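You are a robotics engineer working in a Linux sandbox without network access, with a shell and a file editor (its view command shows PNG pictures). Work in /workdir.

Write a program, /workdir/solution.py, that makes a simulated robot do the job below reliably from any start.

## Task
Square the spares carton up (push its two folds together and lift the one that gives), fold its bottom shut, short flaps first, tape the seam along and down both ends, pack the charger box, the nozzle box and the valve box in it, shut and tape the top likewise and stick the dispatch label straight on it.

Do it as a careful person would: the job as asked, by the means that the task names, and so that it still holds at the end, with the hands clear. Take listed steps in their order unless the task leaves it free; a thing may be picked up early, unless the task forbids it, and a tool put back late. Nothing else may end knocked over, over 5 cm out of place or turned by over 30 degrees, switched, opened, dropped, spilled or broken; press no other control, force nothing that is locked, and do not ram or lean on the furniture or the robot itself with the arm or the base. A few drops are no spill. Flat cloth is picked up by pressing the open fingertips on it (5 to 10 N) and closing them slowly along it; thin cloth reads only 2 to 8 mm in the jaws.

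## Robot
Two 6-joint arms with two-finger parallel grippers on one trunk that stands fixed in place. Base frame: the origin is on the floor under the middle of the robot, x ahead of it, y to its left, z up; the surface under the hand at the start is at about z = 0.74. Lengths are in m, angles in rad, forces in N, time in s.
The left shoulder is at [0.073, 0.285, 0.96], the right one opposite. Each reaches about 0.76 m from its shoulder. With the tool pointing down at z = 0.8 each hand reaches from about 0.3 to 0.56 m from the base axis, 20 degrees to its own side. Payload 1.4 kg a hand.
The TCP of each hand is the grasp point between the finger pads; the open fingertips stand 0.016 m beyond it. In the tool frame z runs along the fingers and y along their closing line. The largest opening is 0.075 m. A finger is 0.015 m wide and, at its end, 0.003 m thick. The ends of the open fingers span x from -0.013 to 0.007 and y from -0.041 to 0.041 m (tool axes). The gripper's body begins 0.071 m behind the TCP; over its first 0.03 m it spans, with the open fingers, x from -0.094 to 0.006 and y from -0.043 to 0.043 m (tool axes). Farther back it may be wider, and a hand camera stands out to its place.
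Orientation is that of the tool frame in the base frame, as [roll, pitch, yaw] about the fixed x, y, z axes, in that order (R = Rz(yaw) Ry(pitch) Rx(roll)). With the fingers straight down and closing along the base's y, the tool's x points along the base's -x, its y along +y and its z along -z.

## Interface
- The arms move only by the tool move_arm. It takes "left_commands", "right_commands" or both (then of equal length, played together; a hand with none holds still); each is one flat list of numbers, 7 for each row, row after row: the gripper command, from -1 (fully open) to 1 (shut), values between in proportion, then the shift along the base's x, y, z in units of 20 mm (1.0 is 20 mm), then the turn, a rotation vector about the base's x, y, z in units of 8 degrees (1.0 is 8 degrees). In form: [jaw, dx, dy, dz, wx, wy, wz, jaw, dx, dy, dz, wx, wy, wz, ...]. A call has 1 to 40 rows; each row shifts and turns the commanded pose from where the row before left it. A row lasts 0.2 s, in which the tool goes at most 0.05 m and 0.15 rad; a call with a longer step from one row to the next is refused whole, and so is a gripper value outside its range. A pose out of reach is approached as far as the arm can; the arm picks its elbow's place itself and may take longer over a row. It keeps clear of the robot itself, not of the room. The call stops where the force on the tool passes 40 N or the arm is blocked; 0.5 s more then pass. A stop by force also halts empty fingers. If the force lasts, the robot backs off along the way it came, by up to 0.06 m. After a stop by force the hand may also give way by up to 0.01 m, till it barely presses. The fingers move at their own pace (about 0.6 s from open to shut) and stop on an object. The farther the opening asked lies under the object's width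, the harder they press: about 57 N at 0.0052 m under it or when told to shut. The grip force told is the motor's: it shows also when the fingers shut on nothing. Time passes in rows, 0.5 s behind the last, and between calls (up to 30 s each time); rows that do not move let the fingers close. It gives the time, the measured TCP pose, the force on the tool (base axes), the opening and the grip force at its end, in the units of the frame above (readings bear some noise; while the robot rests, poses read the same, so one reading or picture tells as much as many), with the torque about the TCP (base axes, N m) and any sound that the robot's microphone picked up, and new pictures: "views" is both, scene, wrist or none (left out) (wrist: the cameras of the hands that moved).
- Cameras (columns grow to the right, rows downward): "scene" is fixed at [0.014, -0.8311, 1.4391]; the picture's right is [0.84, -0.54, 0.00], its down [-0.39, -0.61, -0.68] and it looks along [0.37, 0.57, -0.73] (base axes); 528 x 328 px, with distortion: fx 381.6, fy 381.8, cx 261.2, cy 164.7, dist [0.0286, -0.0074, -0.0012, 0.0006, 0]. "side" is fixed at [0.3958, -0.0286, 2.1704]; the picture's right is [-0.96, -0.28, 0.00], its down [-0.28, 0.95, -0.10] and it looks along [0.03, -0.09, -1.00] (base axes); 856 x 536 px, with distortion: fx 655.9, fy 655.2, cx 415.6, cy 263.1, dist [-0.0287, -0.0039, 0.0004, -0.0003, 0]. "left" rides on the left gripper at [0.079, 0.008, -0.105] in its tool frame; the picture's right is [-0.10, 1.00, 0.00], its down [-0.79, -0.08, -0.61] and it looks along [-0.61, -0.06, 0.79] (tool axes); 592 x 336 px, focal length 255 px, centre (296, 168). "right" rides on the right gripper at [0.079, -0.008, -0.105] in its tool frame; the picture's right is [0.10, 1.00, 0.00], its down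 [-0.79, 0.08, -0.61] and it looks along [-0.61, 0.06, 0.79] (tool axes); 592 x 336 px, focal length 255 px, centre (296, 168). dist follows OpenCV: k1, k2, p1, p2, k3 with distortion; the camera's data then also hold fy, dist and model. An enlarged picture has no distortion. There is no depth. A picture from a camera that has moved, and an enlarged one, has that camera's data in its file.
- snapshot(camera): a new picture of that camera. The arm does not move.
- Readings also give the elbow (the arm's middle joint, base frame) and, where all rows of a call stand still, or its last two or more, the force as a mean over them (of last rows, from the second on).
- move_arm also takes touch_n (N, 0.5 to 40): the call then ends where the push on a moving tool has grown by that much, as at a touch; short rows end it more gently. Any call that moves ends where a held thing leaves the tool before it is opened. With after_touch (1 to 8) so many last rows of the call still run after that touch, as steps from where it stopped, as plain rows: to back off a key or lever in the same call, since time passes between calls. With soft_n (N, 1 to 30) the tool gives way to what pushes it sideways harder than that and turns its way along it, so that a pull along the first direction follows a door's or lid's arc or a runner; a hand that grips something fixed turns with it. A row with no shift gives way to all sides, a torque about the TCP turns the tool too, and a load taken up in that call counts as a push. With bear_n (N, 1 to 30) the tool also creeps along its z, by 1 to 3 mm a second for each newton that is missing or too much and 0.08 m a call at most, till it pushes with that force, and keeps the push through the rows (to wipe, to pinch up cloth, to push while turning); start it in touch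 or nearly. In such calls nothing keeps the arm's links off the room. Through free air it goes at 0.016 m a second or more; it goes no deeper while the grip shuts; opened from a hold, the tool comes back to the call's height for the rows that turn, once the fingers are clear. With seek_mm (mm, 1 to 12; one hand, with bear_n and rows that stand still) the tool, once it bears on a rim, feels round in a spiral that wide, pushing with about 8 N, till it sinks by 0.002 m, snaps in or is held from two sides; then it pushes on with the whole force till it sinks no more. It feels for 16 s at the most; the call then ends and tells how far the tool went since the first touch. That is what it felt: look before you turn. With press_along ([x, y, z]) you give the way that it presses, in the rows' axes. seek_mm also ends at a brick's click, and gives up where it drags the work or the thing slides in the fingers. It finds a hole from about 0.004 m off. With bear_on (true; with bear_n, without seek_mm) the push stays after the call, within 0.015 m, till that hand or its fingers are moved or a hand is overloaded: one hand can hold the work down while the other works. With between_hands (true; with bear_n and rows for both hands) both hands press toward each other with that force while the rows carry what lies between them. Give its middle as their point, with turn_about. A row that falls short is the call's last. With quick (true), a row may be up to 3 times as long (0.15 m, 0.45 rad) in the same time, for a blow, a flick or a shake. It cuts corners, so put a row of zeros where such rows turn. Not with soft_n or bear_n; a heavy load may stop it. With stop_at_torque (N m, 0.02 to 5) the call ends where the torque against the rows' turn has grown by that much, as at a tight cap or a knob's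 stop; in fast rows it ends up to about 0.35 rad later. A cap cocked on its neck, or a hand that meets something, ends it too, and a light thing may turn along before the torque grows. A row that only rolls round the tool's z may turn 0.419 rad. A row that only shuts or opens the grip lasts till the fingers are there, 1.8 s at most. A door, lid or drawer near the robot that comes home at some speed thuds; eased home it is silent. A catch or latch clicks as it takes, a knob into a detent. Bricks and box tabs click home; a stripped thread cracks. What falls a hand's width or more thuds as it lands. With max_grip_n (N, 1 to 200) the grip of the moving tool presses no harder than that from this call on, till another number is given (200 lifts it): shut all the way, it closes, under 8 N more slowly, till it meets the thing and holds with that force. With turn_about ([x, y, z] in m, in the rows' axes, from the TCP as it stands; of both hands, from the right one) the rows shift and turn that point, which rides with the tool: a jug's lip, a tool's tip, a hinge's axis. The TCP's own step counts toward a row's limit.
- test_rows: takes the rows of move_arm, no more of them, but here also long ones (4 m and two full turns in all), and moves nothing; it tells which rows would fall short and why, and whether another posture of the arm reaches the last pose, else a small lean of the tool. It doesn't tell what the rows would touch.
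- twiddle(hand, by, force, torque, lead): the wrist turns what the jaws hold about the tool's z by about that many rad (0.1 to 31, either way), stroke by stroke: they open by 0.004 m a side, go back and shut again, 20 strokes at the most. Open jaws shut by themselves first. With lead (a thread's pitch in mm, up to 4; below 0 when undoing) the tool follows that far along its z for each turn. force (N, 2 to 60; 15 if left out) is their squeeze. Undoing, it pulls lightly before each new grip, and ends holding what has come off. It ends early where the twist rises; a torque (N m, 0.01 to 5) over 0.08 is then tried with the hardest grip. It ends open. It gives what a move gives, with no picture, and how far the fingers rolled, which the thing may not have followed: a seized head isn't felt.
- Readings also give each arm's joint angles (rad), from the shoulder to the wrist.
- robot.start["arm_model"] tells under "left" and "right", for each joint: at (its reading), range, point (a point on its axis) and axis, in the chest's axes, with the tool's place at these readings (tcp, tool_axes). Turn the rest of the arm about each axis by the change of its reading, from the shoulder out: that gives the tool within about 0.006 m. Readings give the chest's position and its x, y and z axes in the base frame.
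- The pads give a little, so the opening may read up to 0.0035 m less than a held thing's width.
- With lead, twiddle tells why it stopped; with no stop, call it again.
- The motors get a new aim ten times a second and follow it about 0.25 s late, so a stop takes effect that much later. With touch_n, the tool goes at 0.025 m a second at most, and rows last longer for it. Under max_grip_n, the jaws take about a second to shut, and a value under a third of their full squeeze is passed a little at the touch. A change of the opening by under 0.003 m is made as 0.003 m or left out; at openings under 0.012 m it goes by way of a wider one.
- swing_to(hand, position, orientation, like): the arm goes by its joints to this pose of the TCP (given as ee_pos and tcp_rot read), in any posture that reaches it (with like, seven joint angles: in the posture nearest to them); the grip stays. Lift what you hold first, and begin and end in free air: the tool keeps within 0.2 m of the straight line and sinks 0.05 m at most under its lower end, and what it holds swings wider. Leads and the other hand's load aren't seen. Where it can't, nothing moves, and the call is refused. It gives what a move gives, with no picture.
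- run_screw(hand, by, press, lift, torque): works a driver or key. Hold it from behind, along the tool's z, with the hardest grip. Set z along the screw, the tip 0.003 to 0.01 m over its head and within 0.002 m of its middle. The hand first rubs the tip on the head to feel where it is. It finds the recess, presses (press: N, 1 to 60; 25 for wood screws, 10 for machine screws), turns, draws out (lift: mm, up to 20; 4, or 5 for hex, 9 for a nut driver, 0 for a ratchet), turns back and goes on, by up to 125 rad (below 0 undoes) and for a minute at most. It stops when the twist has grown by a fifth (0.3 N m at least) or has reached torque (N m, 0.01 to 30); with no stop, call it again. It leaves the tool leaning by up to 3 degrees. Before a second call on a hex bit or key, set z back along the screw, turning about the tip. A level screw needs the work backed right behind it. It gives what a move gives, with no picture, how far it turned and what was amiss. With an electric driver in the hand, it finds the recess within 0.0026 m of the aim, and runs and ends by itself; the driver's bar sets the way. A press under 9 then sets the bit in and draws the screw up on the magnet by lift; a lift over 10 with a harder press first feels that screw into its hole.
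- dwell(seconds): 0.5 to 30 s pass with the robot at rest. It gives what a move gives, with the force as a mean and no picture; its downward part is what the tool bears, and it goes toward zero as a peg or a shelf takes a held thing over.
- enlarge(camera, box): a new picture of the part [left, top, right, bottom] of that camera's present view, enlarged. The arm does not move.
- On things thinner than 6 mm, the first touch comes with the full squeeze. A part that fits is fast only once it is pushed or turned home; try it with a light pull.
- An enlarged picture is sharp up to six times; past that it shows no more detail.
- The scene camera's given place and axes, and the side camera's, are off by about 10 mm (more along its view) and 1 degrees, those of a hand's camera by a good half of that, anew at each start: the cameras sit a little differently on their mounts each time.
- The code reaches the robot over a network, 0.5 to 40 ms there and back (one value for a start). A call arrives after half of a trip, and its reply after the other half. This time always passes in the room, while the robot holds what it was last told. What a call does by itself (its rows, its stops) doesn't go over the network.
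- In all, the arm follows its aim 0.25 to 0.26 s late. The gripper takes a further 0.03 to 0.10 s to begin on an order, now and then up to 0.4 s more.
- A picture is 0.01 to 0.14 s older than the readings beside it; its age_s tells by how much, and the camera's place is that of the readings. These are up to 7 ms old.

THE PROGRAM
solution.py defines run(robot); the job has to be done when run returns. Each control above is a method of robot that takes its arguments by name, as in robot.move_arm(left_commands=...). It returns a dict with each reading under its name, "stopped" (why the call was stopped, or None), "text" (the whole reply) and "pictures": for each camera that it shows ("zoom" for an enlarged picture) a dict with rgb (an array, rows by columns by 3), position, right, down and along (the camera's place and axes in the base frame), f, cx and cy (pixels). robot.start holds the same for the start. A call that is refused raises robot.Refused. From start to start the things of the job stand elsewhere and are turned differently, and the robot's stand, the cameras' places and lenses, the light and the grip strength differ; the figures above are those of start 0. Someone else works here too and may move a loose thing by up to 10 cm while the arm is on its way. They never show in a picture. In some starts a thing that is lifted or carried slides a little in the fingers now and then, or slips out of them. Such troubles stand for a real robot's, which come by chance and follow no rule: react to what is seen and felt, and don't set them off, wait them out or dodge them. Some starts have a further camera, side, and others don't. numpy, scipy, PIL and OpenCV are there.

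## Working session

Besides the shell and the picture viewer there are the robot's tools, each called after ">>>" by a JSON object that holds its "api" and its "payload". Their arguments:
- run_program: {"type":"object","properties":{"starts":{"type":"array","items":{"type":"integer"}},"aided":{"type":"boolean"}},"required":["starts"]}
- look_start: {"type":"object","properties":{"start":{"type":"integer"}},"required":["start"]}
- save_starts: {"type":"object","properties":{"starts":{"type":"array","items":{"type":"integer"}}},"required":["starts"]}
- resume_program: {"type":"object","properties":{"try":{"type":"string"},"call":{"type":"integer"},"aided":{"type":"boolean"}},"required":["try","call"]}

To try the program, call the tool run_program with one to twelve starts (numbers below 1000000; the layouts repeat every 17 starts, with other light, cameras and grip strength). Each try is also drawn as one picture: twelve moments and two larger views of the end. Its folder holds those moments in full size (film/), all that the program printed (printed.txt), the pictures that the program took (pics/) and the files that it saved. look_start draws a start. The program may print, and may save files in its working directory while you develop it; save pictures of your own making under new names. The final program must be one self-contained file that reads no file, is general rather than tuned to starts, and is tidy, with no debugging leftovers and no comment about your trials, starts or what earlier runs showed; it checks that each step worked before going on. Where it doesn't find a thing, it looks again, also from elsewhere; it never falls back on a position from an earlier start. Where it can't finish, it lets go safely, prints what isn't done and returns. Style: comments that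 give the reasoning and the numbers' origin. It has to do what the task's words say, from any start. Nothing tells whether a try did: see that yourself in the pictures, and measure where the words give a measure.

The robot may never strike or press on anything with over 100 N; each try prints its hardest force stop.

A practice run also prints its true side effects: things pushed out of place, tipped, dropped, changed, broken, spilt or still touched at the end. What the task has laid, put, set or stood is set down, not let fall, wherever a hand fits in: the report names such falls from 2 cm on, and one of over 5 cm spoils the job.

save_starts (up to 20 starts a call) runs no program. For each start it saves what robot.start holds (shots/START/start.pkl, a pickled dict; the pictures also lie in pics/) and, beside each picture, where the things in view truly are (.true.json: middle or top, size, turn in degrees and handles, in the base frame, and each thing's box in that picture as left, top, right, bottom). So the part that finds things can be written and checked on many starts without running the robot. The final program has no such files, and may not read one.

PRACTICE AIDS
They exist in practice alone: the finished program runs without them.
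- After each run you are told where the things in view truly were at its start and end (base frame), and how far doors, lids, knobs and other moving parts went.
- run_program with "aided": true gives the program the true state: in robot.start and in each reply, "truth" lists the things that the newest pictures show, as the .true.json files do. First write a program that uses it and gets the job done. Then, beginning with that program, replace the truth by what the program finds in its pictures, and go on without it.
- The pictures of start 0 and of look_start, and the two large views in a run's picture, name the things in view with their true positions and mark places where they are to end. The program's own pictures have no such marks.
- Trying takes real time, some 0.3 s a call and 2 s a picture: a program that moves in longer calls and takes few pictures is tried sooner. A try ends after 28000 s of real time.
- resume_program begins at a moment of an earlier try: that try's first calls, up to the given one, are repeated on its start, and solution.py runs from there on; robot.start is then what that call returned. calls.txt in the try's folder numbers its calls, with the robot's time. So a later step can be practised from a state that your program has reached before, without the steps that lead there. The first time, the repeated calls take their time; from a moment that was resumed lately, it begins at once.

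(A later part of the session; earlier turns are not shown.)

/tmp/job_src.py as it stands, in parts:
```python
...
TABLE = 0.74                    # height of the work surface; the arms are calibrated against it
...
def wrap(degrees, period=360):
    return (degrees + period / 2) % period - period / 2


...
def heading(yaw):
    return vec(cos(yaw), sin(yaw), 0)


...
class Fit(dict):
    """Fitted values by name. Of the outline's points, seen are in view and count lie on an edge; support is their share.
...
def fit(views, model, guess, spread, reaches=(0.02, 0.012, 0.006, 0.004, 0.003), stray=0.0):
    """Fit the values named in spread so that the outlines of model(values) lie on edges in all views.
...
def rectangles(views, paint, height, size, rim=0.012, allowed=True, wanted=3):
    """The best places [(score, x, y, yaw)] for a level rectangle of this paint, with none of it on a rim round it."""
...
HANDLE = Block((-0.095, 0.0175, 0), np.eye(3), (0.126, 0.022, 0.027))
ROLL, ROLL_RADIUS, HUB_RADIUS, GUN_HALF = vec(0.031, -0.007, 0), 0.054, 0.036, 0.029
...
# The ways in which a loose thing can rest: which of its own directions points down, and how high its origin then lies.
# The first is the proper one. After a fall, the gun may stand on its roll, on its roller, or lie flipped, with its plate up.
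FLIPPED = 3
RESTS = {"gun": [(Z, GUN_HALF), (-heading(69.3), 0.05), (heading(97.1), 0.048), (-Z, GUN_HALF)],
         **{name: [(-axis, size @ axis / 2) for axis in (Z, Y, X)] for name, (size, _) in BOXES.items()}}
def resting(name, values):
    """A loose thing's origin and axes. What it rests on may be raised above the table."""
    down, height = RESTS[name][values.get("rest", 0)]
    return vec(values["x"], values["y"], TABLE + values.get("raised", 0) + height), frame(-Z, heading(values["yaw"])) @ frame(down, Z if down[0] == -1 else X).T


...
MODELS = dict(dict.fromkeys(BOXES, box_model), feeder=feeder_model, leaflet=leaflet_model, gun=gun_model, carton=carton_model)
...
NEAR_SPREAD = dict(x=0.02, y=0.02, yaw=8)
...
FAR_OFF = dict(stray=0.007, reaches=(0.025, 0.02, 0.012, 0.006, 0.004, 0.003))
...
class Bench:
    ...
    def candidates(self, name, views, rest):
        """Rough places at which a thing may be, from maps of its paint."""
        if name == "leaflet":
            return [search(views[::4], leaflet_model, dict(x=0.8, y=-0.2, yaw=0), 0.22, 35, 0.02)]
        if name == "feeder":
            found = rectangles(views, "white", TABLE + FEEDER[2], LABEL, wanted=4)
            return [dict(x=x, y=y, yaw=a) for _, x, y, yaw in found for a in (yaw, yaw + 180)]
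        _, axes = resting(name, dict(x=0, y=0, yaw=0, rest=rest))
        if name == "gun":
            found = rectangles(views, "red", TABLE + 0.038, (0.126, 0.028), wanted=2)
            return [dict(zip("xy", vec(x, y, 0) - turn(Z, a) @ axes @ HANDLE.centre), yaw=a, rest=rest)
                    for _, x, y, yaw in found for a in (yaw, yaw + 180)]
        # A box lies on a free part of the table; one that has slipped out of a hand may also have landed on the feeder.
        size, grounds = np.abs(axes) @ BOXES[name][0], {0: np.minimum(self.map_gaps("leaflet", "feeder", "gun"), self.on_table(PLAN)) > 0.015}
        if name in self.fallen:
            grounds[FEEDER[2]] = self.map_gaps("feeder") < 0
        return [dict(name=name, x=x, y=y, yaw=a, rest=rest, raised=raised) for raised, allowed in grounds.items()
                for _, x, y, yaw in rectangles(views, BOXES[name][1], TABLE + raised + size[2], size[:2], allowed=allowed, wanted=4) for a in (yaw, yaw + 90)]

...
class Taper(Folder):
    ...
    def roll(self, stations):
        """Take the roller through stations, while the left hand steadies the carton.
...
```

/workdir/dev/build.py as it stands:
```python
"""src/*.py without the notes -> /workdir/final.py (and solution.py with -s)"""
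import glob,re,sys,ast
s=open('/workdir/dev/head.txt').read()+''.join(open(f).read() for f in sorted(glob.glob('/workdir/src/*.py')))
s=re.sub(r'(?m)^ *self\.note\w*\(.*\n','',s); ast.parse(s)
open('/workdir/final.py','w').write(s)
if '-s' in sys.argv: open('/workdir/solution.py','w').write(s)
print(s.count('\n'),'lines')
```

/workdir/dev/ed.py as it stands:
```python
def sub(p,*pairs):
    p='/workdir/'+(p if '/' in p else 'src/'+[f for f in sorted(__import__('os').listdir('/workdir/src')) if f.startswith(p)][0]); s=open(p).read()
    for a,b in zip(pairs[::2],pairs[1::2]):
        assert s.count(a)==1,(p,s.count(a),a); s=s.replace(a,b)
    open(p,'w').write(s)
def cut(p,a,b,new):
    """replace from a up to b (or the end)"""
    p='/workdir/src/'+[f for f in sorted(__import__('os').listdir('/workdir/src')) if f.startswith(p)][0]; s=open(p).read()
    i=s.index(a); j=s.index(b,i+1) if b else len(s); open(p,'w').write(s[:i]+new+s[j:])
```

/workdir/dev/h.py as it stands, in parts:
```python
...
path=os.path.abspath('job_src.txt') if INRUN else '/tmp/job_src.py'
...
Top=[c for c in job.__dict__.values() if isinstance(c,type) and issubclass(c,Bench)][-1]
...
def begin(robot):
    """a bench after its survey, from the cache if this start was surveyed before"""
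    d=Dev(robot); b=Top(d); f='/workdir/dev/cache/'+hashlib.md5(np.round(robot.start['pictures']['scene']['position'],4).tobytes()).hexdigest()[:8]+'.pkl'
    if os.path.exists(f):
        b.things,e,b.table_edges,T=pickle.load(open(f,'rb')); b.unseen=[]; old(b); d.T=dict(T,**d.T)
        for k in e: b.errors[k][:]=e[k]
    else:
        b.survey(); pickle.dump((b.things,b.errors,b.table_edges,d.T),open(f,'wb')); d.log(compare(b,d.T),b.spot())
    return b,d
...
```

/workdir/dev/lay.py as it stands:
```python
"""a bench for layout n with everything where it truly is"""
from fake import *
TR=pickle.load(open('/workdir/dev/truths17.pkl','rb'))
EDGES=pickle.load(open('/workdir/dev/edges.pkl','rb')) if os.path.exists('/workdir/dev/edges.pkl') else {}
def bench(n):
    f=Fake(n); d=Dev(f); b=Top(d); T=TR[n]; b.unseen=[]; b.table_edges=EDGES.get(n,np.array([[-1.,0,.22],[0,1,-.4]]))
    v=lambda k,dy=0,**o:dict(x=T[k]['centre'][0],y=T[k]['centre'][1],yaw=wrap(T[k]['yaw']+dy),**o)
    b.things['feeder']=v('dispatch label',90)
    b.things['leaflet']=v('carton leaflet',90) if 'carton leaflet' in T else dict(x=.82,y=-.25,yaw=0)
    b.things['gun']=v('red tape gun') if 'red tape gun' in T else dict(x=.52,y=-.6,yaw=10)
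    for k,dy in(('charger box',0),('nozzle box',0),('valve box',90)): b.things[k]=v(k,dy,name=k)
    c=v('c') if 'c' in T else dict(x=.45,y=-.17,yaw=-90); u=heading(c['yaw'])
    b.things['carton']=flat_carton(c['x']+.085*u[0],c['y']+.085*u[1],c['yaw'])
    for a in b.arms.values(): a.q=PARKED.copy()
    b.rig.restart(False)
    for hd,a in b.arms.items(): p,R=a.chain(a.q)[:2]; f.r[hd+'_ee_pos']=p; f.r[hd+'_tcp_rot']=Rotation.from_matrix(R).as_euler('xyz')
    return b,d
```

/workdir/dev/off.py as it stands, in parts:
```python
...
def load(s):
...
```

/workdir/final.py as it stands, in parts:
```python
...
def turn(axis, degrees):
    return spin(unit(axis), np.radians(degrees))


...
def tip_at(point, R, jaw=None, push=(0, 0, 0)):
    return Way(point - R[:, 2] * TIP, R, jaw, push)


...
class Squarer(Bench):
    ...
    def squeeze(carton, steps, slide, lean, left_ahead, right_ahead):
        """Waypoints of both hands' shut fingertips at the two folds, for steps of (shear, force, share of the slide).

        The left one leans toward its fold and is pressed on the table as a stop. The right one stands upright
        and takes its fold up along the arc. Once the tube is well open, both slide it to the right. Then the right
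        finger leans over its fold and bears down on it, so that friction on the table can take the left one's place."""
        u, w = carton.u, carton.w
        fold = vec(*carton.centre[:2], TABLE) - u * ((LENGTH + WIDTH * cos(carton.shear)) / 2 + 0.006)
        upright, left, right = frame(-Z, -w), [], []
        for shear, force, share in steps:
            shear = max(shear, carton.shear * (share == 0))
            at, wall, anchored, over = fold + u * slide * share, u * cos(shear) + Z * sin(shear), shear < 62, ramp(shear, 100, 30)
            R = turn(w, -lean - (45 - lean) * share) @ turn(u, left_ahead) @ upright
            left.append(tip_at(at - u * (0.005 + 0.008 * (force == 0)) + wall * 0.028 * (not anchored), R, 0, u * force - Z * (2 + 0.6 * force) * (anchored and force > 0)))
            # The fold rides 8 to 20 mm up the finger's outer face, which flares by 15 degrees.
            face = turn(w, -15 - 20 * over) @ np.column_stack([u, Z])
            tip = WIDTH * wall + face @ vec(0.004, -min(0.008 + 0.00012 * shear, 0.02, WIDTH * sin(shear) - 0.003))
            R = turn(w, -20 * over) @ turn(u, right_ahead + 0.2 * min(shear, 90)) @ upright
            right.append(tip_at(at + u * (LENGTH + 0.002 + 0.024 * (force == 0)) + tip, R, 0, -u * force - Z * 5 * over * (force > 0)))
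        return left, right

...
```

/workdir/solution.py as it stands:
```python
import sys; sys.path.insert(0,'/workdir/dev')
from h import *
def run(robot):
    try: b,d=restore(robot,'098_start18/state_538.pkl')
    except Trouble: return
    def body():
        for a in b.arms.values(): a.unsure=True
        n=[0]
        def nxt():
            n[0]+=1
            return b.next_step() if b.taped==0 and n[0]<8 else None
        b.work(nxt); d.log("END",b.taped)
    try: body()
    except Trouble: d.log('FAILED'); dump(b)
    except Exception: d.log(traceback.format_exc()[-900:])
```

```bash
cd /workdir; cat > /tmp/e.py <<'EOF'
import sys; sys.path.insert(0,'/workdir/dev')
from ed import *
sub('d','''# The first is the proper one. After a fall, the gun may stand on its roll, on its roller, or lie flipped, with its plate up.
FLIPPED = 3
RESTS = {"gun": [(Z, GUN_HALF), (-heading(69.3), 0.05), (heading(97.1), 0.048), (-Z, GUN_HALF)],''',
'''# The first is the proper one. After a fall, the gun may stand on its handle and roll, on its handle and roller,
# lie flipped with its plate up, or balance on its roll.
FLIPPED = 3
RESTS = {"gun": [(Z, GUN_HALF), (-heading(69.3), 0.05), (heading(97.1), 0.048), (-Z, GUN_HALF), (-Y, 0.061)],''')
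sub('e','''        _, axes = resting(name, dict(x=0, y=0, yaw=0, rest=rest))
        if name == "gun":
            found = rectangles(views, "red", TABLE + 0.038, (0.126, 0.028), wanted=2)''','''        origin, axes = resting(name, dict(x=0, y=0, yaw=0, rest=rest))
        if name == "gun":
            found = rectangles(views, "red", (origin + axes @ HANDLE.centre)[2] + 0.009, (0.126, 0.028), wanted=2)''')
EOF
python /tmp/e.py; cat > dev/findtest.py <<'EOF'
import sys; sys.path.insert(0,'/workdir/dev')
from h import *
b=Top.__new__(Top)
for f in sys.argv[1:]:
    name,fits,views,T=pickle.load(open(f,'rb')); t=T['red tape gun']; o=[]
    for r in range(5):
        g=max([fit(views,MODELS[name],g,NEAR_SPREAD,**FAR_OFF) for g in b.candidates(name,views,r)],key=Fit.merit); o.append('r%d %.3f,%.3f,%.0f (%.2f %d)'%(r,g['x'],g['y'],wrap(g['yaw']),g.support,g.count))
    print(t['centre'],t['tilt'],*o)
EOF
time python dev/findtest.py runs/099_start18/find_{566,594,656,698,710}g.pkl $(ls runs/092_start*/find_*g.pkl 2>/dev/null | head -4)
```

```text
[0.433, -0.618, 0.767] 176 r0 0.533,-0.455,59 (0.32 56) r1 0.436,-0.618,-131 (0.11 42) r2 0.438,-0.626,-130 (0.15 63) r3 0.428,-0.622,-124 (0.56 286) r4 0.403,-0.588,-127 (0.11 40)
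[0.371, -0.576, 0.802] 90 r0 0.332,0.100,-126 (0.12 1) r1 0.507,0.186,-180 (0.00 0) r2 0.522,0.206,-180 (0.00 0) r3 0.511,0.202,178 (0.09 2) r4 0.364,-0.577,172 (0.37 176)
[0.37, -0.576, 0.803] 90 r0 0.370,-0.574,172 (0.17 71) r1 0.365,-0.571,179 (0.24 99) r2 0.380,-0.570,180 (0.11 49) r3 0.389,-0.552,176 (0.11 60) r4 0.363,-0.577,171 (0.54 229)
[0.396, -0.58, 0.789] 90 r0 0.391,-0.589,166 (0.13 58) r1 0.389,-0.581,171 (0.48 196) r2 0.386,-0.578,171 (0.32 138) r3 0.385,-0.569,174 (0.17 95) r4 0.381,-0.300,-156 (0.02 3)
[0.413, -0.498, 0.769] 0 r0 0.406,-0.496,140 (0.70 318) r1 0.414,-0.483,146 (0.19 79) r2 0.563,-0.609,-44 (0.20 70) r3 0.551,-0.620,-41 (0.40 199) r4 0.397,-0.292,-155 (0.03 4)
[0.472, -0.575, 0.789] 90 r0 0.346,-0.714,-144 (0.20 34) r1 0.475,-0.576,45 (0.52 179) r2 0.479,-0.573,45 (0.33 117) r3 0.483,-0.593,43 (0.20 88) r4 0.472,-0.576,43 (0.45 163)
[0.529, -0.637, 0.769] 0 r0 0.533,-0.640,13 (0.86 370) r1 0.534,-0.644,23 (0.20 82) r2 0.354,-0.695,-174 (0.38 83) r3 0.349,-0.680,-168 (0.54 181) r4 0.390,-0.886,-151 (0.08 6)
[0.55, -0.558, 0.789] 90 r0 0.551,-0.561,58 (0.18 79) r1 0.552,-0.559,67 (0.55 218) r2 0.554,-0.558,68 (0.28 112) r3 0.571,-0.562,66 (0.25 128) r4 0.548,-0.556,62 (0.33 144)
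[0.626, -0.593, 0.769] 0 r0 0.627,-0.596,36 (0.84 400) r1 0.628,-0.597,45 (0.24 107) r2 0.488,-0.715,-149 (0.33 92) r3 0.474,-0.705,-145 (0.57 221) r4 0.619,-0.591,35 (0.20 93)
real	1m35.049s
user	1m34.557s
sys	0m0.444s
```

```bash
cd /workdir; for s in 37 48; do echo == $s; sed -n '3,/DONE square/p' runs/098_start$s/log.txt | sed 's/| sh \([-0-9.]*\) b[^|]*|/| sh \1 |/' | cut -c1-170 | head -34; done; for s in 21 40 26 27 46; do grep -E "^\[[0-9 s]*\] \((15|30), 12\)" runs/098_start$s/log.txt | sed 's/| sh \([-0-9.]*\) b[^|]*|/| sh \1 |/' | cut -c1-150; echo; done
```

```text
== 37
[68 140s] DONE survey 0 |  |
[69 140s] plan [ 0.08 15.   25.   10.  ] 0.446 | sh - |
[75 156s] glance carton x 0.487 y -0.253 yaw -106 shear 2 lying 1 (0.81 313) | sh 2.0 b 0,-0,0,0 t 0,-,0,- wall(0.511,-0.172,0.742) yaw -106 tilt 0
[79 161s] (0, 5) 0.41 | sh 2.0 | l miss[1 1 2] felt[-1 -5 -6] r miss[ 1 13 -3] felt[1 3 1]
[81 163s] (15, 12) 0.404 | sh 2.0 | l miss[-2 -2  1] felt[ -3 -12  -9] r miss[-2 14 -1] felt[3 9 0]
[83 166s] (30, 12) 0.403 | sh 2.0 | l miss[-2 -2  1] felt[ -2 -12  -9] r miss[6 2 6] felt[ 3 10 -2]
[85 167s] (15, 12) 0.404 | sh 2.6 | l miss[-2 -2  1] felt[ -2 -12  -9] r miss[ 8 11  3] felt[ 3  9 -1]
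[86 169s] trouble: a move was stopped: stopped in row 5 (left hand): the arm was blocked (hand on something outside); the commanded pose is now the measured one ['square:
[101 202s] see_carton carton x 0.494 y -0.243 yaw -107 shear 2 lying 1 (0.88 446) | sh 2.0 b -1,-,1,0 t 0,-,0,-1 wall(0.519,-0.163,0.742) yaw -107 tilt 0
[107 210s] refresh charger box x 0.500 y 0.297 yaw -161 (0.89 176) | cha 1,0,-0(0.89 176)
[107 210s] refresh nozzle box x 0.402 y 0.067 yaw -152 (0.92 153) | noz 0,0,-0(0.92 153)
[107 210s] refresh valve box x 0.606 y 0.240 yaw -85 (0.79 154) | val 1,0,0(0.79 154)
[113 217s] refresh gun x 0.597 y -0.503 yaw 31 (0.79 229) | gun 2,4,1(0.79 229)
[113 217s] RECOVERED
[113 217s] bring [ 0.455 -0.2    0.747] -97 0.8 |  |
[123 258s] see_carton carton x 0.430 y -0.212 yaw -98 shear 2 lying 1 (0.90 345) | sh 2.0 b -0,-,1,0 t 0,-,0,0 wall(0.442,-0.129,0.742) yaw -98 tilt 0
[124 258s] plan [ 0.08 15.   25.   10.  ] 1.0 | sh 2.0 |
[131 275s] glance carton x 0.430 y -0.212 yaw -98 shear 2 lying 1 (0.89 353) | sh 2.0 b -0,0,1,0 t 0,-,0,- wall(0.442,-0.129,0.742) yaw -98 tilt 0
[135 280s] (0, 5) 0.413 | sh 2.0 | l miss[1 3 1] felt[ 0 -6 -7] r miss[ 0 13 -2] felt[0 3 1]
[137 282s] (15, 12) 0.407 | sh 2.0 | l miss[0 1 1] felt[ -1 -13 -10] r miss[-6 14 -2] felt[ 2 10  0]
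[139 285s] (30, 12) 0.396 | sh 29 | l miss[0 1 1] felt[ -1 -13 -10] r miss[-1 14  4] felt[ 2  9 -3]
[141 288s] (65, 4) 0.358 | sh 61 | l miss[ -5  16 -13] felt[-1 -5  1] r miss[ 1 -3  5] felt[ 1  4 -2]
[143 293s] (110, 2) 0.238 | sh 114 | l miss[-4  2 -8] felt[ 0 -3 -1] r miss[-4  7 -8] felt[-1  1  0]
[145 295s] left off | sh 110 | r miss[-5  6 -8] felt[ 0  1 -1]
[148 305s] (142, 0.5) 0.64 | sh 135 | r miss[-10 -20   3] felt[ 1  3 -6]
[150 309s] (80, 0) 0.769 | sh 85 |
[157 319s] see_carton carton x 0.429 y -0.200 yaw -96 shear 85 lying 1 (0.80 355) | sh 85 b -0,0,1,0 t -0,-0,-,0 wall(0.429,-0.195,0.742) yaw -96 tilt 0
[157 319s] DONE square 0 |  |
== 48
[68 139s] DONE survey 0 |  |
[68 139s] bring [ 0.44  -0.24   0.747] -85 0.8 |  |
[77 162s] see_carton carton x 0.425 y -0.255 yaw -87 shear 2 lying 1 (0.92 418) | sh 2.0 b 0,0,0,0 t 0,-,0,0 wall(0.417,-0.169,0.742) yaw -87 tilt 0
[78 162s] plan [ 0.08 35.   10.   10.  ] 1.0 | sh 2.0 |
[85 180s] glance carton x 0.425 y -0.256 yaw -87 shear 2 lying 1 (0.89 368) | sh 2.0 b 0,0,0,0 t 0,-,-,0 wall(0.417,-0.169,0.742) yaw -87 tilt 0
[89 184s] (0, 5) 0.41 | sh 2.0 | l miss[-1  0 -3] felt[ 0 -5 -4] r miss[-5 12 -5] felt[0 4 2]
[91 187s] (15, 12) 0.404 | sh 2.0 | l miss[-2 -1 -3] felt[  1 -11  -8] r miss[-10  13  -5] felt[ 0 10  1]
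[93 189s] (30, 12) 0.403 | sh 2.0 | l miss[-2 -1 -3] felt[  1 -11  -8] r miss[-6  4  2] felt[ 1 11 -2]
[95 191s] (15, 12) 0.405 | sh 2.0 | l miss[-2 -1 -3] felt[  1 -11  -9] r miss[-6 13 -3] felt[ 0 10  1]
[96 193s] trouble: a move was stopped: stopped in row 7 (left hand): the force on the tool passed its limit at 40 N (the readings are from after the stop); the commanded 
[111 222s] see_carton carton x 0.427 y -0.243 yaw -87 shear 2 lying 1 (0.91 428) | sh 2.0 b 0,0,0,-0 t 0,-,-0,0 wall(0.419,-0.157,0.742) yaw -87 tilt 0
[117 230s] refresh charger box x 0.348 y 0.133 yaw -53 (0.90 228) | cha 3,-1,-0(0.90 228)
[117 230s] refresh nozzle box x 0.468 y 0.127 yaw -168 (0.82 145) | noz 2,0,-0(0.82 145)
[117 230s] refresh valve box x 0.603 y 0.207 yaw -33 (0.80 124) | val 3,-1,0(0.80 124)
[123 237s] refresh gun x 0.505 y -0.622 yaw 1 (0.84 233) | gun 6,-1,0(0.84 233)
[123 237s] RECOVERED
[124 237s] plan [ 0.08 35.   10.   -5.  ] 0.966 | sh 2.0 |
[132 261s] glance carton x 0.427 y -0.243 yaw -87 shear 2 lying 1 (0.88 338) | sh 2.0 b 0,0,-,-0 t 0,-,-0,0 wall(0.419,-0.157,0.742) yaw -87 tilt 0
[136 266s] (0, 5) 0.409 | sh 2.0 | l miss[-1  0 -2] felt[ 0 -4 -4] r miss[-2 12 -3] felt[0 3 1]
[138 268s] (15, 12) 0.404 | sh 2.0 | l miss[-2 -2 -2] felt[  0 -10  -7] r miss[-8 13 -1] felt[ 0 10  0]
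[140 270s] (30, 12) 0.391 | sh 30 | l miss[-2 -2 -2] felt[  0 -10  -7] r miss[-11  16   6] felt[ 0  9 -3]
[142 274s] (65, 4) 0.35 | sh 64 | l miss[ -7   9 -18] felt[ 0 -3  3] r miss[-4  3  7] felt[ 0  3 -4]
[144 278s] (110, 2) 0.236 | sh 113 | l miss[ -4  -1 -12] felt[-1  2  3] r miss[-4  9 -9] felt[ 0  1 -1]
[146 280s] left off | sh 110 | r miss[-4  8 -9] felt[ 0  1 -1]
[149 290s] (142, 0.5) 0.656 | sh 135 | r miss[ -5 -18   2] felt[-1  4 -5]
[151 294s] (80, 0) 0.798 | sh 84 |
[158 303s] see_carton carton x 0.421 y -0.229 yaw -85 shear 84 lying 1 (0.87 374) | sh 84 b 0,0,0,-0 t 0,-0,-,0 wall(0.417,-0.219,0.742) yaw -85 tilt 0
[158 303s] DONE square 0 |  |
[91 188s] (15, 12) 0.405 | sh 2.0 | l miss[-1  0 -4] felt[  0 -12  -8] r miss[-9 14 -3] felt[ 1 10  0]
[93 190s] (30, 12) 0.394 | sh 29 | l miss[-1  0 -4] felt[  0 -12  -8] r miss[-10  15   2] felt[ 2 10 -3]

[91 203s] (15, 12) 0.407 | sh 2.0 | l miss[-7  2 -2] felt[  2 -13 -10] r miss[-3 14 -6] felt[-1 11  1]
[93 206s] (30, 12) 0.396 | sh 28 | l miss[-7  2 -2] felt[  2 -14 -10] r miss[-12  15   1] felt[ 0 10 -2]

[81 158s] (15, 12) 0.408 | sh 2.0 | l miss[-9 -3 -2] felt[  1 -12  -8] r miss[ 3  9 -3] felt[-1 11  2]
[83 160s] (30, 12) 0.396 | sh 28 | l miss[-9 -3 -2] felt[  1 -12  -8] r miss[ 5 11  7] felt[ 0 10 -2]

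[81 156s] (15, 12) 0.405 | sh 2.0 | l miss[-1 -5  2] felt[  0 -11  -9] r miss[-7  9 -4] felt[ 0 11  1]
[83 158s] (30, 12) 0.393 | sh 29 | l miss[-1 -5  2] felt[  0 -11  -9] r miss[-8 11  3] felt[ 1 10 -3]

[118 252s] (15, 12) 0.404 | sh 2.0 | l miss[-5 -1  1] felt[  2 -13 -10] r miss[-10  14  -5] felt[ 0 10  1]
[120 255s] (30, 12) 0.391 | sh 30 | l miss[-5 -1  1] felt[  2 -13 -10] r miss[-12  16   3] felt[ 1 10 -3]
```

```bash
cd /workdir; (timeout 500 python dev/full.py 1 2>&1 | tail -3 | cut -c1-250); python dev/build.py; python dev/lint.py; wc final.py
```

```text
    box valve box right [ 0.042 32.     1.     4.     0.   ] (180, -12) 0.13
    relay 0.395 0.04 -10 (180, 0) 1
    shifting -0.08 [0.423 0.    0.906] 1 1.0
2973 lines
[]
long lines 12 179
  2973  21261 168550 final.py
```

```bash
cd /workdir; cat > /tmp/e.py <<'EOF'
import sys; sys.path.insert(0,'/workdir/dev')
from ed import *
sub('f','''            R = turn(w, -lean - (45 - lean) * share) @ turn(u, left_ahead) @ upright
            left.append(tip_at(at - u * (0.005 + 0.008 * (force == 0)) + wall * 0.028 * (not anchored), R, 0, u * force - Z * (2 + 0.6 * force) * (anchored and force > 0)))
''','''            R = turn(w, -lean - (45 - lean) * share) @ turn(u, left_ahead) @ upright
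            stop = min(force, 26)       # friction takes the rest; more would come near the robot's limit of 40 N
            left.append(tip_at(at - u * (0.005 + 0.008 * (force == 0)) + wall * 0.028 * (not anchored), R, 0,
                               u * stop - Z * (2 + 0.6 * stop) * (anchored and force > 0)))
''')
EOF
python /tmp/e.py; python dev/build.py; python dev/lint.py; cat dev/head.txt; grep -n -i -E "(#|\"\"\").*(\bstarts?\b|\btrial|\btries\b|\bruns?\b|\btest|debug|earlier|layout|\bsim|truth|\baided)" final.py | cut -c1-200; grep -n -E "note|open\(|pickle|import " final.py | cut -c1-160; awk 'length>165{print FILENAME": "FNR": "length}' final.py
```

```text
2975 lines
[]
long lines 11 179
"""Square a flat carton up, shut and tape its bottom, pack three boxes, shut and tape its top, and label it.

The flat carton serves first as a target by which both arms and all cameras are calibrated. Every thing is then
found by fitting a model of its outline to the pictures. The joints are soft, so a force is made by commanding the
hand past the place where it is to stay. Each step is planned for the places as seen, takes a last look before it
touches anything, and checks its result; after a mishap the hands draw back, look again, and go on from how things stand.
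"""
131:# Joint ranges and link lengths as robot.start["arm_model"] gives them (its third joint is a dummy).
144:# joints, and its camera's mounting (shift, tilt). These 18 numbers are found anew at each start.
378:        """At the start and after a stop, both hands' commands begin from the measured poses.
1480:        """Straight pushes on the carton's outline [(start, direction, length)], those first that bring it nearest to goal.
8:import re
9:from collections import Counter
10:from contextlib import suppress
11:from functools import partial
12:from itertools import product
14:import cv2
15:import numpy as np
16:from scipy.ndimage import map_coordinates
17:from scipy.spatial import ConvexHull
18:from scipy.spatial.transform import Rotation
final.py: 559: 171
final.py: 1776: 174
final.py: 1829: 179
final.py: 1830: 172
final.py: 2053: 171
final.py: 2377: 168
final.py: 2634: 169
```

```bash
cd /workdir; cat src/i_pack.py src/j_label.py
```

```text
# ---------------------------------------------------------------------------------------------
# Turning the carton over, and packing it
# ---------------------------------------------------------------------------------------------

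PIVOT = vec(0, -0.06, -0.02)    # where the upturned carton is taken between two fingertips: level with its centre of mass
FLOOR = TABLE + 2 * BOARD
BOX_GRIP = 16                   # N: enough for 0.3 kg; such light boxes give way from about 25 N
# The boxes' places across the carton: two side by side, and the third on top of the first.
# All go into the right part, to leave room for creasing the left flap.
SLOTS = (-0.036, 0.038, -0.026)


def box_grasp(name, slant, facing, off_centre=0.0):
    """Across the box's width, the fingers slanted along its length; off_centre is a share of that length.
    They reach down to 8 mm above its bottom, so that it can slide a little without falling out."""
    length, _, height = BOXES[name][0]
    return new_grasp(vec(off_centre * length, 0, 0.008 + TIP - height / 2), turn(Y, -slant) @ frame(-Z, -facing * X))


def picking(values, grasp, twist, aside):
    """Waypoints down to a box on the table, from either end (twist). If the hand leans aside, the box tilts to fit the jaws."""
    block = box_block(values)
    axes = block.axes @ turn(Z, twist)
    way = Way(holding(grasp, block.centre, axes).p, axes @ turn(X, aside) @ grasp["tool"], min(2 * block.half[1] + 0.024, OPEN))
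    return [way.back(0.05).shifted(Z * 0.02), way.back(0.025), way]


class Packer(Taper):
    """Turns the carton onto its taped bottom and fills it."""

    @staticmethod
    def swinging(carton, goal, hand, R):
        """One hand's waypoints for laying the carton down at goal: to the end wall, the squeeze, the swing, and away."""
        side = 1 if hand == "right" else -1
        first, last = carton.centre + carton.axes @ PIVOT, goal.centre - goal.axes @ PIVOT
        clear = TABLE + norm(PIVOT + vec(0, -WIDTH / 2 - BOARD, carton.foot)) + 0.012       # at this height its foot swings free of the table

        def way(pivot, held, gap, force=0.0, lift=0.0):
            outward = held.u * side
            return tip_at(pivot + outward * (LENGTH / 2 + BOARD + 0.003 + gap), turn(Z, held.yaw - carton.yaw) @ R, 0, Z * lift - outward * force)

        return [way(first + Z * 0.03, carton, 0.04), way(first, carton, 0.015), way(first, carton, 0, 1), way(first, carton, 0, 6),
                way(vec(*(first + 0.03 * carton.w)[:2], clear), carton, 0, 6, 0.7), way(vec(*last[:2], clear + 0.004), goal, 0, 6, 0.7),
                way(last, goal, 0, 6), way(last, goal, 0), way(last + Z * 0.02, goal, 0.04)]

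    def lay_down(self):
        """Lift the carton between two fingertips near its front, so that it swings onto its back wall, open toward the robot."""
        def ease(hand, R):
            ways = self.swinging(carton, goal, hand, R)
            sweep = Block(carton.centre + carton.axes @ PIVOT, carton.axes, (LENGTH + 2 * BOARD, 0.36, 0.16))
            return min(self.comfort(hand, ways[:4], "carton", touched=[sweep]), self.comfort(hand, ways[4:], "carton"))

        def room(goal):
            return min(1, self.room(np.vstack([goal.points(), goal.points() + goal.w * 0.03 + Z * 0.04]), "carton") / 0.02)

        self.straighten(8)
        carton, (x, y) = self.carton, self.spot()
        goals = [(abs(dx - 0.05) * 4 + abs(dy) * 4 + abs(yaw + 74) / 100, carton.but(x=x + dx, y=y + dy, yaw=yaw, lying=True, sealed=True, **dict.fromkeys(FLAPS, 0.0)))
                 for dx in (0.01, 0.03, 0.05, 0.07) for dy in (-0.03, 0, 0.03) for yaw in (-82, -74, -66)]
        (goal,), _ = self.choose(lambda goal: min(room(goal), self.plan_rearing(goal)[0] + 0.3), goals)
        turns = {}
        for hand, toward in zip(HANDS, (0, 160)):
            (turns[hand],), hand_ease = self.choose(lambda R: ease(hand, R), hand_options(carton.yaw + toward, 46, 0, (20, 8, 45)))
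            self.note("swing", hand, wrap(bearing(turns[hand][:, 2]) - carton.yaw), np.degrees(np.arccos(-turns[hand][2, 2])), hand_ease, goal.centre, goal.yaw, _, truth=False)
            self.require(hand_ease, "turn the carton over")
        for hand in HANDS:
            self.travel(hand, self.swinging(carton, goal, hand, turns[hand])[0])
        self.glance("carton", *HANDS)
        ways = {hand: self.swinging(self.carton, goal, hand, turns[hand]) for hand in HANDS}
        self.maybe = [self.carton.values, goal.values, dict(goal.values, **moved(goal.values, goal.w * 0.15), lying=False)]    # it may roll on
        for first, last, wait in ((1, 2, 0), (2, 4, 0.4), (4, 6, 1.5), (6, 7, 0.4)):
            self.rig.move(speed=0.05, wait=wait, **{hand: way[first:last] for hand, way in ways.items()})
            self.note(" .", norm(self.arms["left"].tip() - self.arms["right"].tip()))
            if first == 1:
                self.rig.trim(*HANDS)
            elif abs(norm(self.arms["left"].tip() - self.arms["right"].tip()) - LENGTH - 0.012) > 0.02:
                raise Trouble("the carton is not between the fingertips")
        self.things["carton"] = goal.values
        self.rig.move(speed=0.05, **{hand: way[7:] for hand, way in ways.items()})
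        self.see_carton()

    def entering(self, name, grasp, along, slant, facing, tilt, twist):
        """Waypoints from above the flaps down to the box's place. The hand is wider than a box, so it tilts toward the middle;
        the box then lands on an edge."""
        carton, across, (origin, axes) = self.carton, SLOTS[len(self.packed)], held(grasp)
        support = FLOOR + (BOXES[self.packed[0]][0][2] if len(self.packed) == 2 else 0)
        upright = turn(carton.w, -slant) @ frame(-Z, -facing * carton.u)
        R = turn(Z, twist) @ turn(carton.u, tilt * np.sign(across)) @ upright
        length, _, height = np.abs(carton.axes.T @ R @ axes) @ BOXES[name][0] / 2
        middle = vec(*carton.centre[:2], support + height) + carton.u * min(along, LENGTH / 2 - 0.011 - length)
        way = Way(middle + carton.w * across - R @ origin, R, BOXES[name][0][1] + 0.009)
        above = Way(vec(*middle[:2] - 0.015 * carton.u[:2], carton.top[2] + FLAP + height + 0.03) - upright @ origin, upright, way.jaw)
        return [above] + [way.shifted(Z * h) for h in (0.13, 0.07, 0.02, 0)]

    def entries(self, name):
        """The ways of taking this box into the carton: (ease, hand, and the arguments of entering)."""
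        found, walls = [], self.carton.blocks()
        places = [((0.06 - along) * 3, along) for along in (0.015, 0.03, 0.045, 0.06)]
        if len(self.packed) == 2:       # it has to stay on the first box, even if it lands 25 mm off its aim
            places = [(abs(off) * 10, self.first_box + off) for off in (-0.012, 0, 0.012)]
        for hand, slants, facings in (("right", range(8, 41, 8), (1, -1)), ("left", (32, 40, 48, 56), (1,))):
            for slant in slants:
                for facing in facings:
                    grasp = box_grasp(name, slant, facing)
                    options = [(cost + tilt / 60 + abs(twist) / 60, along, slant, facing, tilt, twist)
                               for cost, along in places for tilt in (4, 10, 16) for twist in (-8, 0, 8)]
                    entry, ease = self.choose(lambda *o: self.comfort(hand, self.entering(name, grasp, *o), "carton", name, touched=walls), options)
                    found.append((ease, hand, entry))
        best = max(ease for ease, _, _ in found)
        return [entry for entry in found if entry[0] >= min(0.4, best)]

    def plan_box(self, values, entries):
        """The hand, the pick (grasp, twist, aside) and the entry that suit a box at this place best, and how well they do."""
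        name, options = values["name"], {}
        for entry_ease, hand, entry in entries:
            for off, twist, aside in product((0, -8, 8, -16), (0, 180), (0, -12, 12)):
                key, cost = (hand, entry[1] + off, entry[2], twist, aside), (1 - entry_ease) / 3 + abs(off) / 40 + abs(aside) / 40
                if cost < options.get(key, (9,))[0]:
                    options[key] = cost, hand, (box_grasp(name, *key[1:3]), twist, aside), entry
        return self.choose(lambda hand, pick, _: self.comfort(hand, picking(values, *pick), name), list(options.values()))

    def plan_relay(self, name, entries):
        """The left hand's pick, a free place from which the box can be packed, and the twist to set it down with."""
        def putting(goal):
            return self.choose(lambda pick, twist: self.comfort("left", picking(goal, pick[0], twist, 0), name),
                               [(1 - merit, pick, twist) for merit, pick in picks for twist in (0, 180)])

        def score(goal):
            rim = box_block(goal).spheres(0.015)[:, :3]
            room = min(self.room(rim, name), self.on_table(rim).min()) / 0.028
            if room < 1 or putting(goal)[1] < 0.3:
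                return min(room, 1) - 9
            return min(self.plan_box(goal, entries)[1] / 0.7, 1)

        picks = []
        for skews, shares in (((0,), (0,)), ((-10, 0, 10), (-0.23, 0, 0.23))):      # askew or off centre only where there is little room
            for slant, end, aside, skew, share in product(range(-48, 61, 12), (0, 180), (-12, 0, 12), skews, shares):
                pick = box_grasp(name, slant, 1, share), end + skew, aside
                picks.append((self.comfort("left", picking(self.things[name], *pick), name) - abs(aside) / 60 - abs(skew) / 100 - abs(share) / 2, pick))
            picks = sorted(picks, key=lambda pair: -pair[0])[:8]
            if picks[0][0] > 0.4:
                break
        goals = [(np.hypot(x - 0.38, y - 0.02) + abs(yaw + 20) / 500, dict(name=name, x=x, y=y, yaw=yaw))
                 for x, y, yaw in product(np.arange(0.22, 0.6, 0.035), np.arange(-0.1, 0.25, 0.035), range(-100, 80, 30))]
        (goal,), ease = self.choose(score, goals)
        (pick, twist), _ = putting(goal)
        return pick, goal, twist, min(ease, self.comfort("left", picking(self.things[name], *pick), name))

    def take_box(self, hand, name, pick):
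        arm, (_, width, _), grasp = self.arms[hand], BOXES[name][0], pick[0]
        self.park(self.other(hand).name)
        self.travel(hand, picking(self.things[name], *pick)[0])
        stray = self.glance(name, hand)
        _, near, way = (way.shifted(stray) for way in picking(self.things[name], *pick))
        self.rig.move(speed=0.06, **{hand: near})
        self.rig.trim(hand)
        self.rig.move(speed=0.05, **{hand: way})
        self.note("take", arm.miss())
        if all(abs(self.rig.grip(hand, 0, BOX_GRIP) - width) > 0.008 for _ in range(2)):      # a box that lies askew needs time to turn
            raise Trouble(f"the {name} was missed")
        arm.cargo, arm.weight, arm.weight_at = Block(*held(grasp), BOXES[name][0]).spheres(0.018), 1.5, held(grasp)[0]
        self.taken = name, hand, self.things.pop(name), pick
        self.rig.move(speed=0.02, wait=0.6, **{hand: arm.here().shifted(Z * 0.01)})      # it settles in the jaws as it comes free
        self.rig.move(speed=0.06, **{hand: arm.here().shifted(Z * 0.05)})

    def see_box(self, hand):
        name, _, _, (grasp, _, _) = self.taken
        return self.see_held(hand, grasp, lambda centre, axes: box_parts(name, centre, axes))

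    def set_down(self, hand, ways):
        """Lower a box along these waypoints, let go of it once it bears, and leave by the same way."""
        arm, shut = self.arms[hand], [Way(way.p, way.R) for way in ways]
        try:
            self.rig.move(speed=0.07, **{hand: shut[:-1]})
            self.rig.trim(hand)
            # A push of 2.5 N carries the soft arm some 15 mm on, should the box hang higher than it seemed to.
            self.rig.move(speed=0.04, rate=5, wait=0.4, **{hand: Way(shut[-1].p, shut[-1].R, None, -Z * (arm.weight + 2.5))})
            self.note("down", arm.miss())
            if arm.miss()[2] > 0.018:
                raise Trouble("something is in the box's way")
            arm.let_go()
            self.rig.move(**{hand: Way(*arm.true()[:2])})
            self.rig.grip(hand, ways[-1].jaw)
            self.note("open", arm.tip() - shut[-1].p - shut[-1].R[:, 2] * TIP)
        finally:
            self.rig.move(speed=0.08, **{hand: [way for way in shut[-2:0:-1] if way.p[2] > arm.here().p[2]] + shut[:1]})
        self.taken = None

    def put_box(self, hand, values, twist, aside=0):
        """Set the held box down on the table."""
        way = picking(values, self.taken[3][0], twist, aside)[-1]
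        self.travel(hand, way.shifted(Z * 0.06, 0))
        way = picking(values, self.see_box(hand), twist, aside)[-1]
        self.set_down(hand, [way.shifted(Z * h) for h in (0.06, 0.015, 0)])
        self.things[values["name"]] = values

    def pack_box(self, name):
        """Put a box into the carton; if no grasp serves at both ends, the left hand first moves it to a better place."""
        self.straighten()
        self.refresh(name)
        entries = self.entries(name)
        (hand, pick, entry), ease = self.plan_box(self.things[name], entries)
        self.note("box", name, hand, np.array(entry), pick[1:], ease, truth=False)
        if ease < 0.3:
            pick, goal, twist, ease = self.plan_relay(name, entries)
            self.note("relay", goal["x"], goal["y"], goal["yaw"], pick[1:], ease, truth=False)
            self.require(ease, "move the " + name)
            self.take_box("left", name, pick)
            self.put_box("left", goal, twist)
            self.refresh(name)
            (hand, pick, entry), ease = self.plan_box(self.things[name], entries)
            self.note("box", hand, np.array(entry), pick[1:], ease, truth=False)
        self.require(ease, "pack the " + name)
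        self.take_box(hand, name, pick)
        self.travel(hand, self.entering(name, pick[0], *entry)[0], jaw=0)
        self.glance("carton", hand)
        if not self.packed:
            self.first_box = min(entry[0], 0.05)
        self.set_down(hand, self.entering(name, self.see_box(hand), *entry))
        self.things[name] = dict(name=name, **{key: self.carton.values[key] for key in NEAR_SPREAD})
        if not self.check_in(name, hand):
            raise Trouble(f"the {name} does not show in the carton")

    def check_in(self, name, hand="right"):
        """Look down into the carton; a box counts as packed if a quarter of its top's area shows there in its paint."""
        carton, (size, paint) = self.carton, BOXES[name]
        grid = np.stack(np.meshgrid(np.arange(-0.112, 0.113, CELL), np.arange(-0.076, 0.077, CELL), [0]), -1).reshape(-1, 3)
        points = vec(*carton.centre[:2], FLOOR + 0.04) + grid @ carton.axes.T
        for count in (1, 3):
            for view in self.look(hand, points.mean(0) + 0.03 * carton.u, 0.32, count, (70, 85)):
                view.screens = carton.blocks()
                area = sample(view.paint(paint), view.project(points[view.sees(points)])).sum() * CELL ** 2
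                self.note("inside", name, area / size[0] / size[1], truth=False)
                if area > 0.25 * size[0] * size[1]:
                    del self.things[name]
                    self.fallen.discard(name)
                    self.packed.append(name)
                    return True
        return False


# ---------------------------------------------------------------------------------------------
# The label
# ---------------------------------------------------------------------------------------------

NIP = 0.014         # the fingertips come this far over the label's end; 20 mm of it stand out from the feeder
LANE = 0.044        # from the seam to the label's middle: it lies along one long flap, as the leaflet shows


def label_model(values):
    return [(top_face(placed(values, (0, 0), (*LABEL, values["height"]))), values["paint"])]


def spine(droop):
    """Four points along the middle of the label as it hangs from one end, in its own axes. It bends like a beam."""
    return np.cumsum([np.zeros(3)] + [LABEL[0] / 3 * vec(cos(a), 0, -sin(a)) for a in droop * vec(0.3, 0.85, 1)], axis=0)


def label_parts(origin, axes, droop):
    edges = origin + (spine(droop)[:, None] + np.outer((-0.5, 0.5), Y) * LABEL[1]) @ axes.T
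    return [(edges[i:i + 2].reshape(4, 3), "white") for i in range(3)]


def label_grasp(skew, roll):
    """One finger above the label's end and one below. Its free end hangs 18 degrees lower than the fingers point."""
    tool = pointing(skew, 90, roll)
    return dict(new_grasp(X * (NIP - 0.004 * abs(sin(skew))) - tool[:, 2] * TIP, tool), droop=18.0)


class Labeller(Packer):
    """Takes the label off its feeder with the left hand and sticks it on."""

    def see_label(self, views, values, support):
        """The label's values as it lies flat on the feeder or the carton; None if it is not there."""
        for view in views:
            view.screens = self.blocks(support)
        # In a bright picture the feeder's grey passes for white.
        label = max((fit(views, label_model, dict(values, paint=paint), dict(NEAR_SPREAD, height=0.004)) for paint in ("white", "bright white")), key=Fit.merit)
        self.note("label", vec(*[label[k] for k in ("x", "y", "yaw", "height")]), label.support, label.count, truth=False)
        return label if label.support > 0.4 else None

    @staticmethod
    def peeling(label, grasp, pitch):
        """Waypoints that bring the open fingers round the label's overhanging end, close them on it, and lift it off.
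        A steep finger that merely closed would butt against the label's edge. So the lower one takes the end up from
        beneath, and then stays where it is while the hand shifts by half of what the jaws close."""
        along, axes = heading(label["yaw"]), turn(Z, label["yaw"]) @ turn(Y, pitch)
        end = vec(label["x"], label["y"], TABLE + label["height"]) - along * LABEL[0] / 2
        under, raised = end - Z * 0.009, end + (Z + along * pitch / 150) * (NIP * sin(pitch) + pitch * 0.0001)
        wide = (0.022 - pitch * 0.00012 + NIP * sin(pitch)) / cos(pitch)     # the upper fingertip stays 5 to 13 mm above the label

        def way(lower_pad, jaw):
            return holding(grasp, lower_pad + axes[:, 2] * jaw / 2, axes, jaw)

        first, shut = way(under, wide), way(raised, 0)
        closing = [way(raised - axes[:, 2] * 0.007 * share, wide + (0.014 - wide) * share) for share in np.linspace(0, 1, 5)]
        return [first.shifted(-0.04 * along + Z * 0.0004 * pitch), first.shifted(-0.022 * along), first, *closing,
                shut.shifted(Z * 0.02), shut.shifted(Z * (0.04 + LABEL[0] * sin(pitch + 10)))]

    def laying(self, grasp, side, pitch):
        """Waypoints that set the label's free end on the carton, and then swing the held end down about it to 15 mm above the top."""
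        carton = self.carton
        axes = carton.axes @ turn(Y, pitch)
        end, chord = carton.top + carton.w * side * LANE + carton.u * LABEL[0] / 2, axes @ spine(grasp["droop"])[-1]
        ways = [holding(grasp, end - chord + Z * height, axes) for height in (0.05, 0.015, 0)]
        for share in (0.25, 0.5, 0.75, 1):
            slope = np.interp(share, (0, 1), (np.degrees(np.arcsin(-unit(chord)[2])), 10))
            ways.append(holding(grasp, end - (norm(chord) - 0.003 * share) * (carton.u * cos(slope) - Z * sin(slope)), axes))
        return ways

    def plan_laying(self, grasp):
        def ease(side, pitch):
            ways = self.laying(grasp, side, pitch)
            return self.comfort("left", ways + [ways[-1].shifted(-0.045 * self.carton.u)], "carton", touched=self.carton.blocks())

        return self.choose(ease, [(pitch / 100 + 0.3 * (side < 0), side, pitch) for side in (-1, 1) for pitch in range(20, 56, 5)])

    def plan_peeling(self, label):
        """The grasp and pitch that suit both the feeder and the carton best, and how well they do."""
        def ease(grasp, pitch, laying_ease):
            return min(self.comfort("left", self.peeling(label, grasp, pitch), "feeder", touched=obstacle("feeder", label)[:1]), laying_ease)

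        grasps = [(abs(skew) / 100, label_grasp(skew, roll)) for skew in range(-75, 31, 15) for roll in (90, -90)]
        grasps = [(cost, grasp, self.plan_laying(grasp)[1]) for cost, grasp in grasps]
        (grasp, pitch, _), best = self.choose(ease, [(cost + pitch / 80 + (pitch / 60) ** 2, grasp, pitch, e) for cost, grasp, e in grasps for pitch in range(5, 66, 5)])
        return grasp, pitch, best

    def label_on_feeder(self):
        self.park("right")
        middle = vec(self.things["feeder"]["x"], self.things["feeder"]["y"], TABLE + FEEDER[2])
        views = self.look("left", middle, 0.2, 3, (35, 55, 78))
        self.refit("feeder", views + self.zooms(middle, 0.3))
        return self.see_label(views, dict(self.things["feeder"], height=FEEDER[2]), "feeder")

    def take_label(self):
        self.straighten(15)
        rig, left, label = self.rig, self.arms["left"], self.label_on_feeder()
        if not label:
            raise Trouble("the label is not on its feeder")
        grasp, pitch, _ = self.plan_peeling(label)
        self.note("peel", grasp["tool"][:, 2], grasp["tool"][:, 0], pitch, _, truth=False)
        before, near, around, *closing, peeled, lifted = self.peeling(label, grasp, pitch)
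        self.travel("left", before)
        self.glance("feeder", "left")
        for way in (near, around):
            rig.move(speed=0.04, left=way)
            rig.trim("left")
        self.note_peek("around")
        rig.move(speed=0.02, left=closing)
        self.note_peek("closed")
        rig.grip("left", 0)
        self.note_peek("shut")
        rig.move(speed=0.04, left=[peeled, lifted])
        origin, axes = held(grasp)
        left.cargo = Block(origin + axes @ vec(0.065, 0, -0.015), axes, (0.11, 0.085, 0.035)).spheres(0.02)
        self.label = grasp

    def see_held_label(self):
        """Measure how the label hangs from the fingers; None if it does not."""
        def model(values):
            origin, axes = held(values)
            return label_parts(p + R @ origin, R @ axes, values["droop"])

        p, R, _ = self.arms["left"].true()
        middle = model(self.label)[1][0].mean(0)
        views = self.look("right", middle, 0.24, 2, (45, 60, 78), self.carton.u)
        self.glance("carton", "right")
        views += self.zooms(middle, 0.12)
        for view in views:
            view.screens = self.blocks()
        spread = dict(slid=vec(0.006, 0.002, 0.006), turned=vec(0.06, 0.12, 0.06), droop=10)
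        best = fit(views, model, self.label, spread)
        self.note("hangs", best["slid"], np.degrees(best["turned"]), best["droop"], best.support, best.count, truth=False)
        return best if best.support > 0.4 else None

    def rubbing(self, side, R):
        """The right hand's waypoints: down onto the label's free half, and then to and fro all over it."""
        carton = self.carton

        def way(along, across, height, force):
            return tip_at(carton.top + carton.u * along + carton.w * (side * LANE + across) + Z * height, R, 0, -Z * force)

        lanes = [way(along, across, 0.002, 4) for i, across in enumerate((0, 0.015, 0.03, -0.015, -0.03)) for along in (0.048, -0.048)[::(-1) ** i]]
        return [way(0.045, 0, 0.05, 0), way(0.035, 0, 0.012, 0), way(0.035, 0, 0.002, 5)] + lanes

    def steadying(self, side, R):
        """The left fingertips on the top, beyond the label's end."""
        return tip_at(self.carton.top + self.carton.w * side * LANE - self.carton.u * 0.1 + Z * 0.005, R, 0, -5 * Z)

    def plan_rubbing(self, side, last):
        """The right hand's axes for rubbing, while the left hand is at its last waypoint and then steadies the carton."""
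        def ease(R):
            ways = self.rubbing(side, R)
            return min(self.comfort("right", part, "carton", touched=self.carton.blocks(), beside=[other])
                       for part, other in ((ways[:3], last), (ways[3:], self.steadying(side, last.R))))

        return self.choose(ease, hand_options(self.carton.yaw + 150, 20, 0, (25, 10, 30)))

    def stick_label(self):
        rig, left = self.rig, self.arms["left"]
        cargo, left.cargo = left.cargo, left.cargo[:0]      # in these plans the label is meant to touch
        (side, pitch), _ = self.plan_laying(self.label)
        self.note("lay ease", _, truth=False)
        (R,), _ = self.plan_rubbing(side, self.laying(self.label, side, pitch)[-1])
        left.cargo = cargo
        self.note("lay", side, pitch, wrap(bearing(R[:, 2]) - self.carton.yaw), np.degrees(np.arccos(-R[2, 2])), _, truth=False)
        self.travel("left", self.laying(self.label, side, pitch)[0])
        grasp = self.see_held_label()
        if not grasp:
            if self.label_on_feeder():
                self.label = None
                left.let_go()
            raise Trouble("the label is not in the fingers")
        ways, rubs = self.laying(grasp, side, pitch), self.rubbing(side, R)
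        holding_down = self.steadying(side, ways[-1].R)
        rig.move(speed=0.05, left=ways[1])
        rig.trim("left")
        left.let_go()
        self.label, self.stuck = None, side
        try:
            rig.move(speed=0.02, left=ways[2])
            rig.move(speed=0.04, left=ways[3:])
            self.travel("right", rubs[0])
            rig.move(speed=0.05, right=rubs[1:3])
        finally:        # the glue holds on the lower finger too, so that is drawn out along the label
            rig.grip("left", 0.013)
            rig.move(speed=0.03, left=left.here().shifted(-0.04 * self.carton.u))
        rig.move(speed=0.05, left=[Way(holding_down.p + Z * 0.01, holding_down.R, 0), holding_down])
        self.rub(rubs)

    def rub(self, ways):
        self.rig.move(speed=0.05, right=ways[3:])
        self.rig.move(**{hand: [arm.here(), arm.here().shifted(Z * 0.05)] for hand, arm in self.arms.items()})
        self.rubbed = True

    def rub_again(self):
        """Rub the label down, if a mishap came between laying and rubbing it."""
        self.park(*HANDS)
        steadying = self.steadying(self.stuck, pointing(self.carton.yaw, 50))
        (R,), _ = self.plan_rubbing(self.stuck, steadying)
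        ways = self.rubbing(self.stuck, R)
        self.travel("left", steadying.shifted(Z * 0.04))
        self.travel("right", ways[0])
        self.glance("carton", *HANDS)
        self.rig.move(speed=0.05, left=[steadying.shifted(Z * 0.01), steadying], right=ways[1:3])
        self.rub(ways)

    def label_angle(self):
        """How far the label on the top is turned from the seam; None if it does not show there."""
        self.park("left")
        x, y, z = self.carton.top + self.carton.w * self.stuck * LANE
        views = self.look("right", vec(x, y, z), 0.25, 2, (60, 78)) + self.zooms(vec(x, y, z), 0.2)
        self.refit("carton", views)
        label = self.see_label(views, dict(x=x, y=y, yaw=self.carton.yaw, height=z - TABLE), "carton")
        return label and wrap(label["yaw"] - self.carton.yaw, 180)
```

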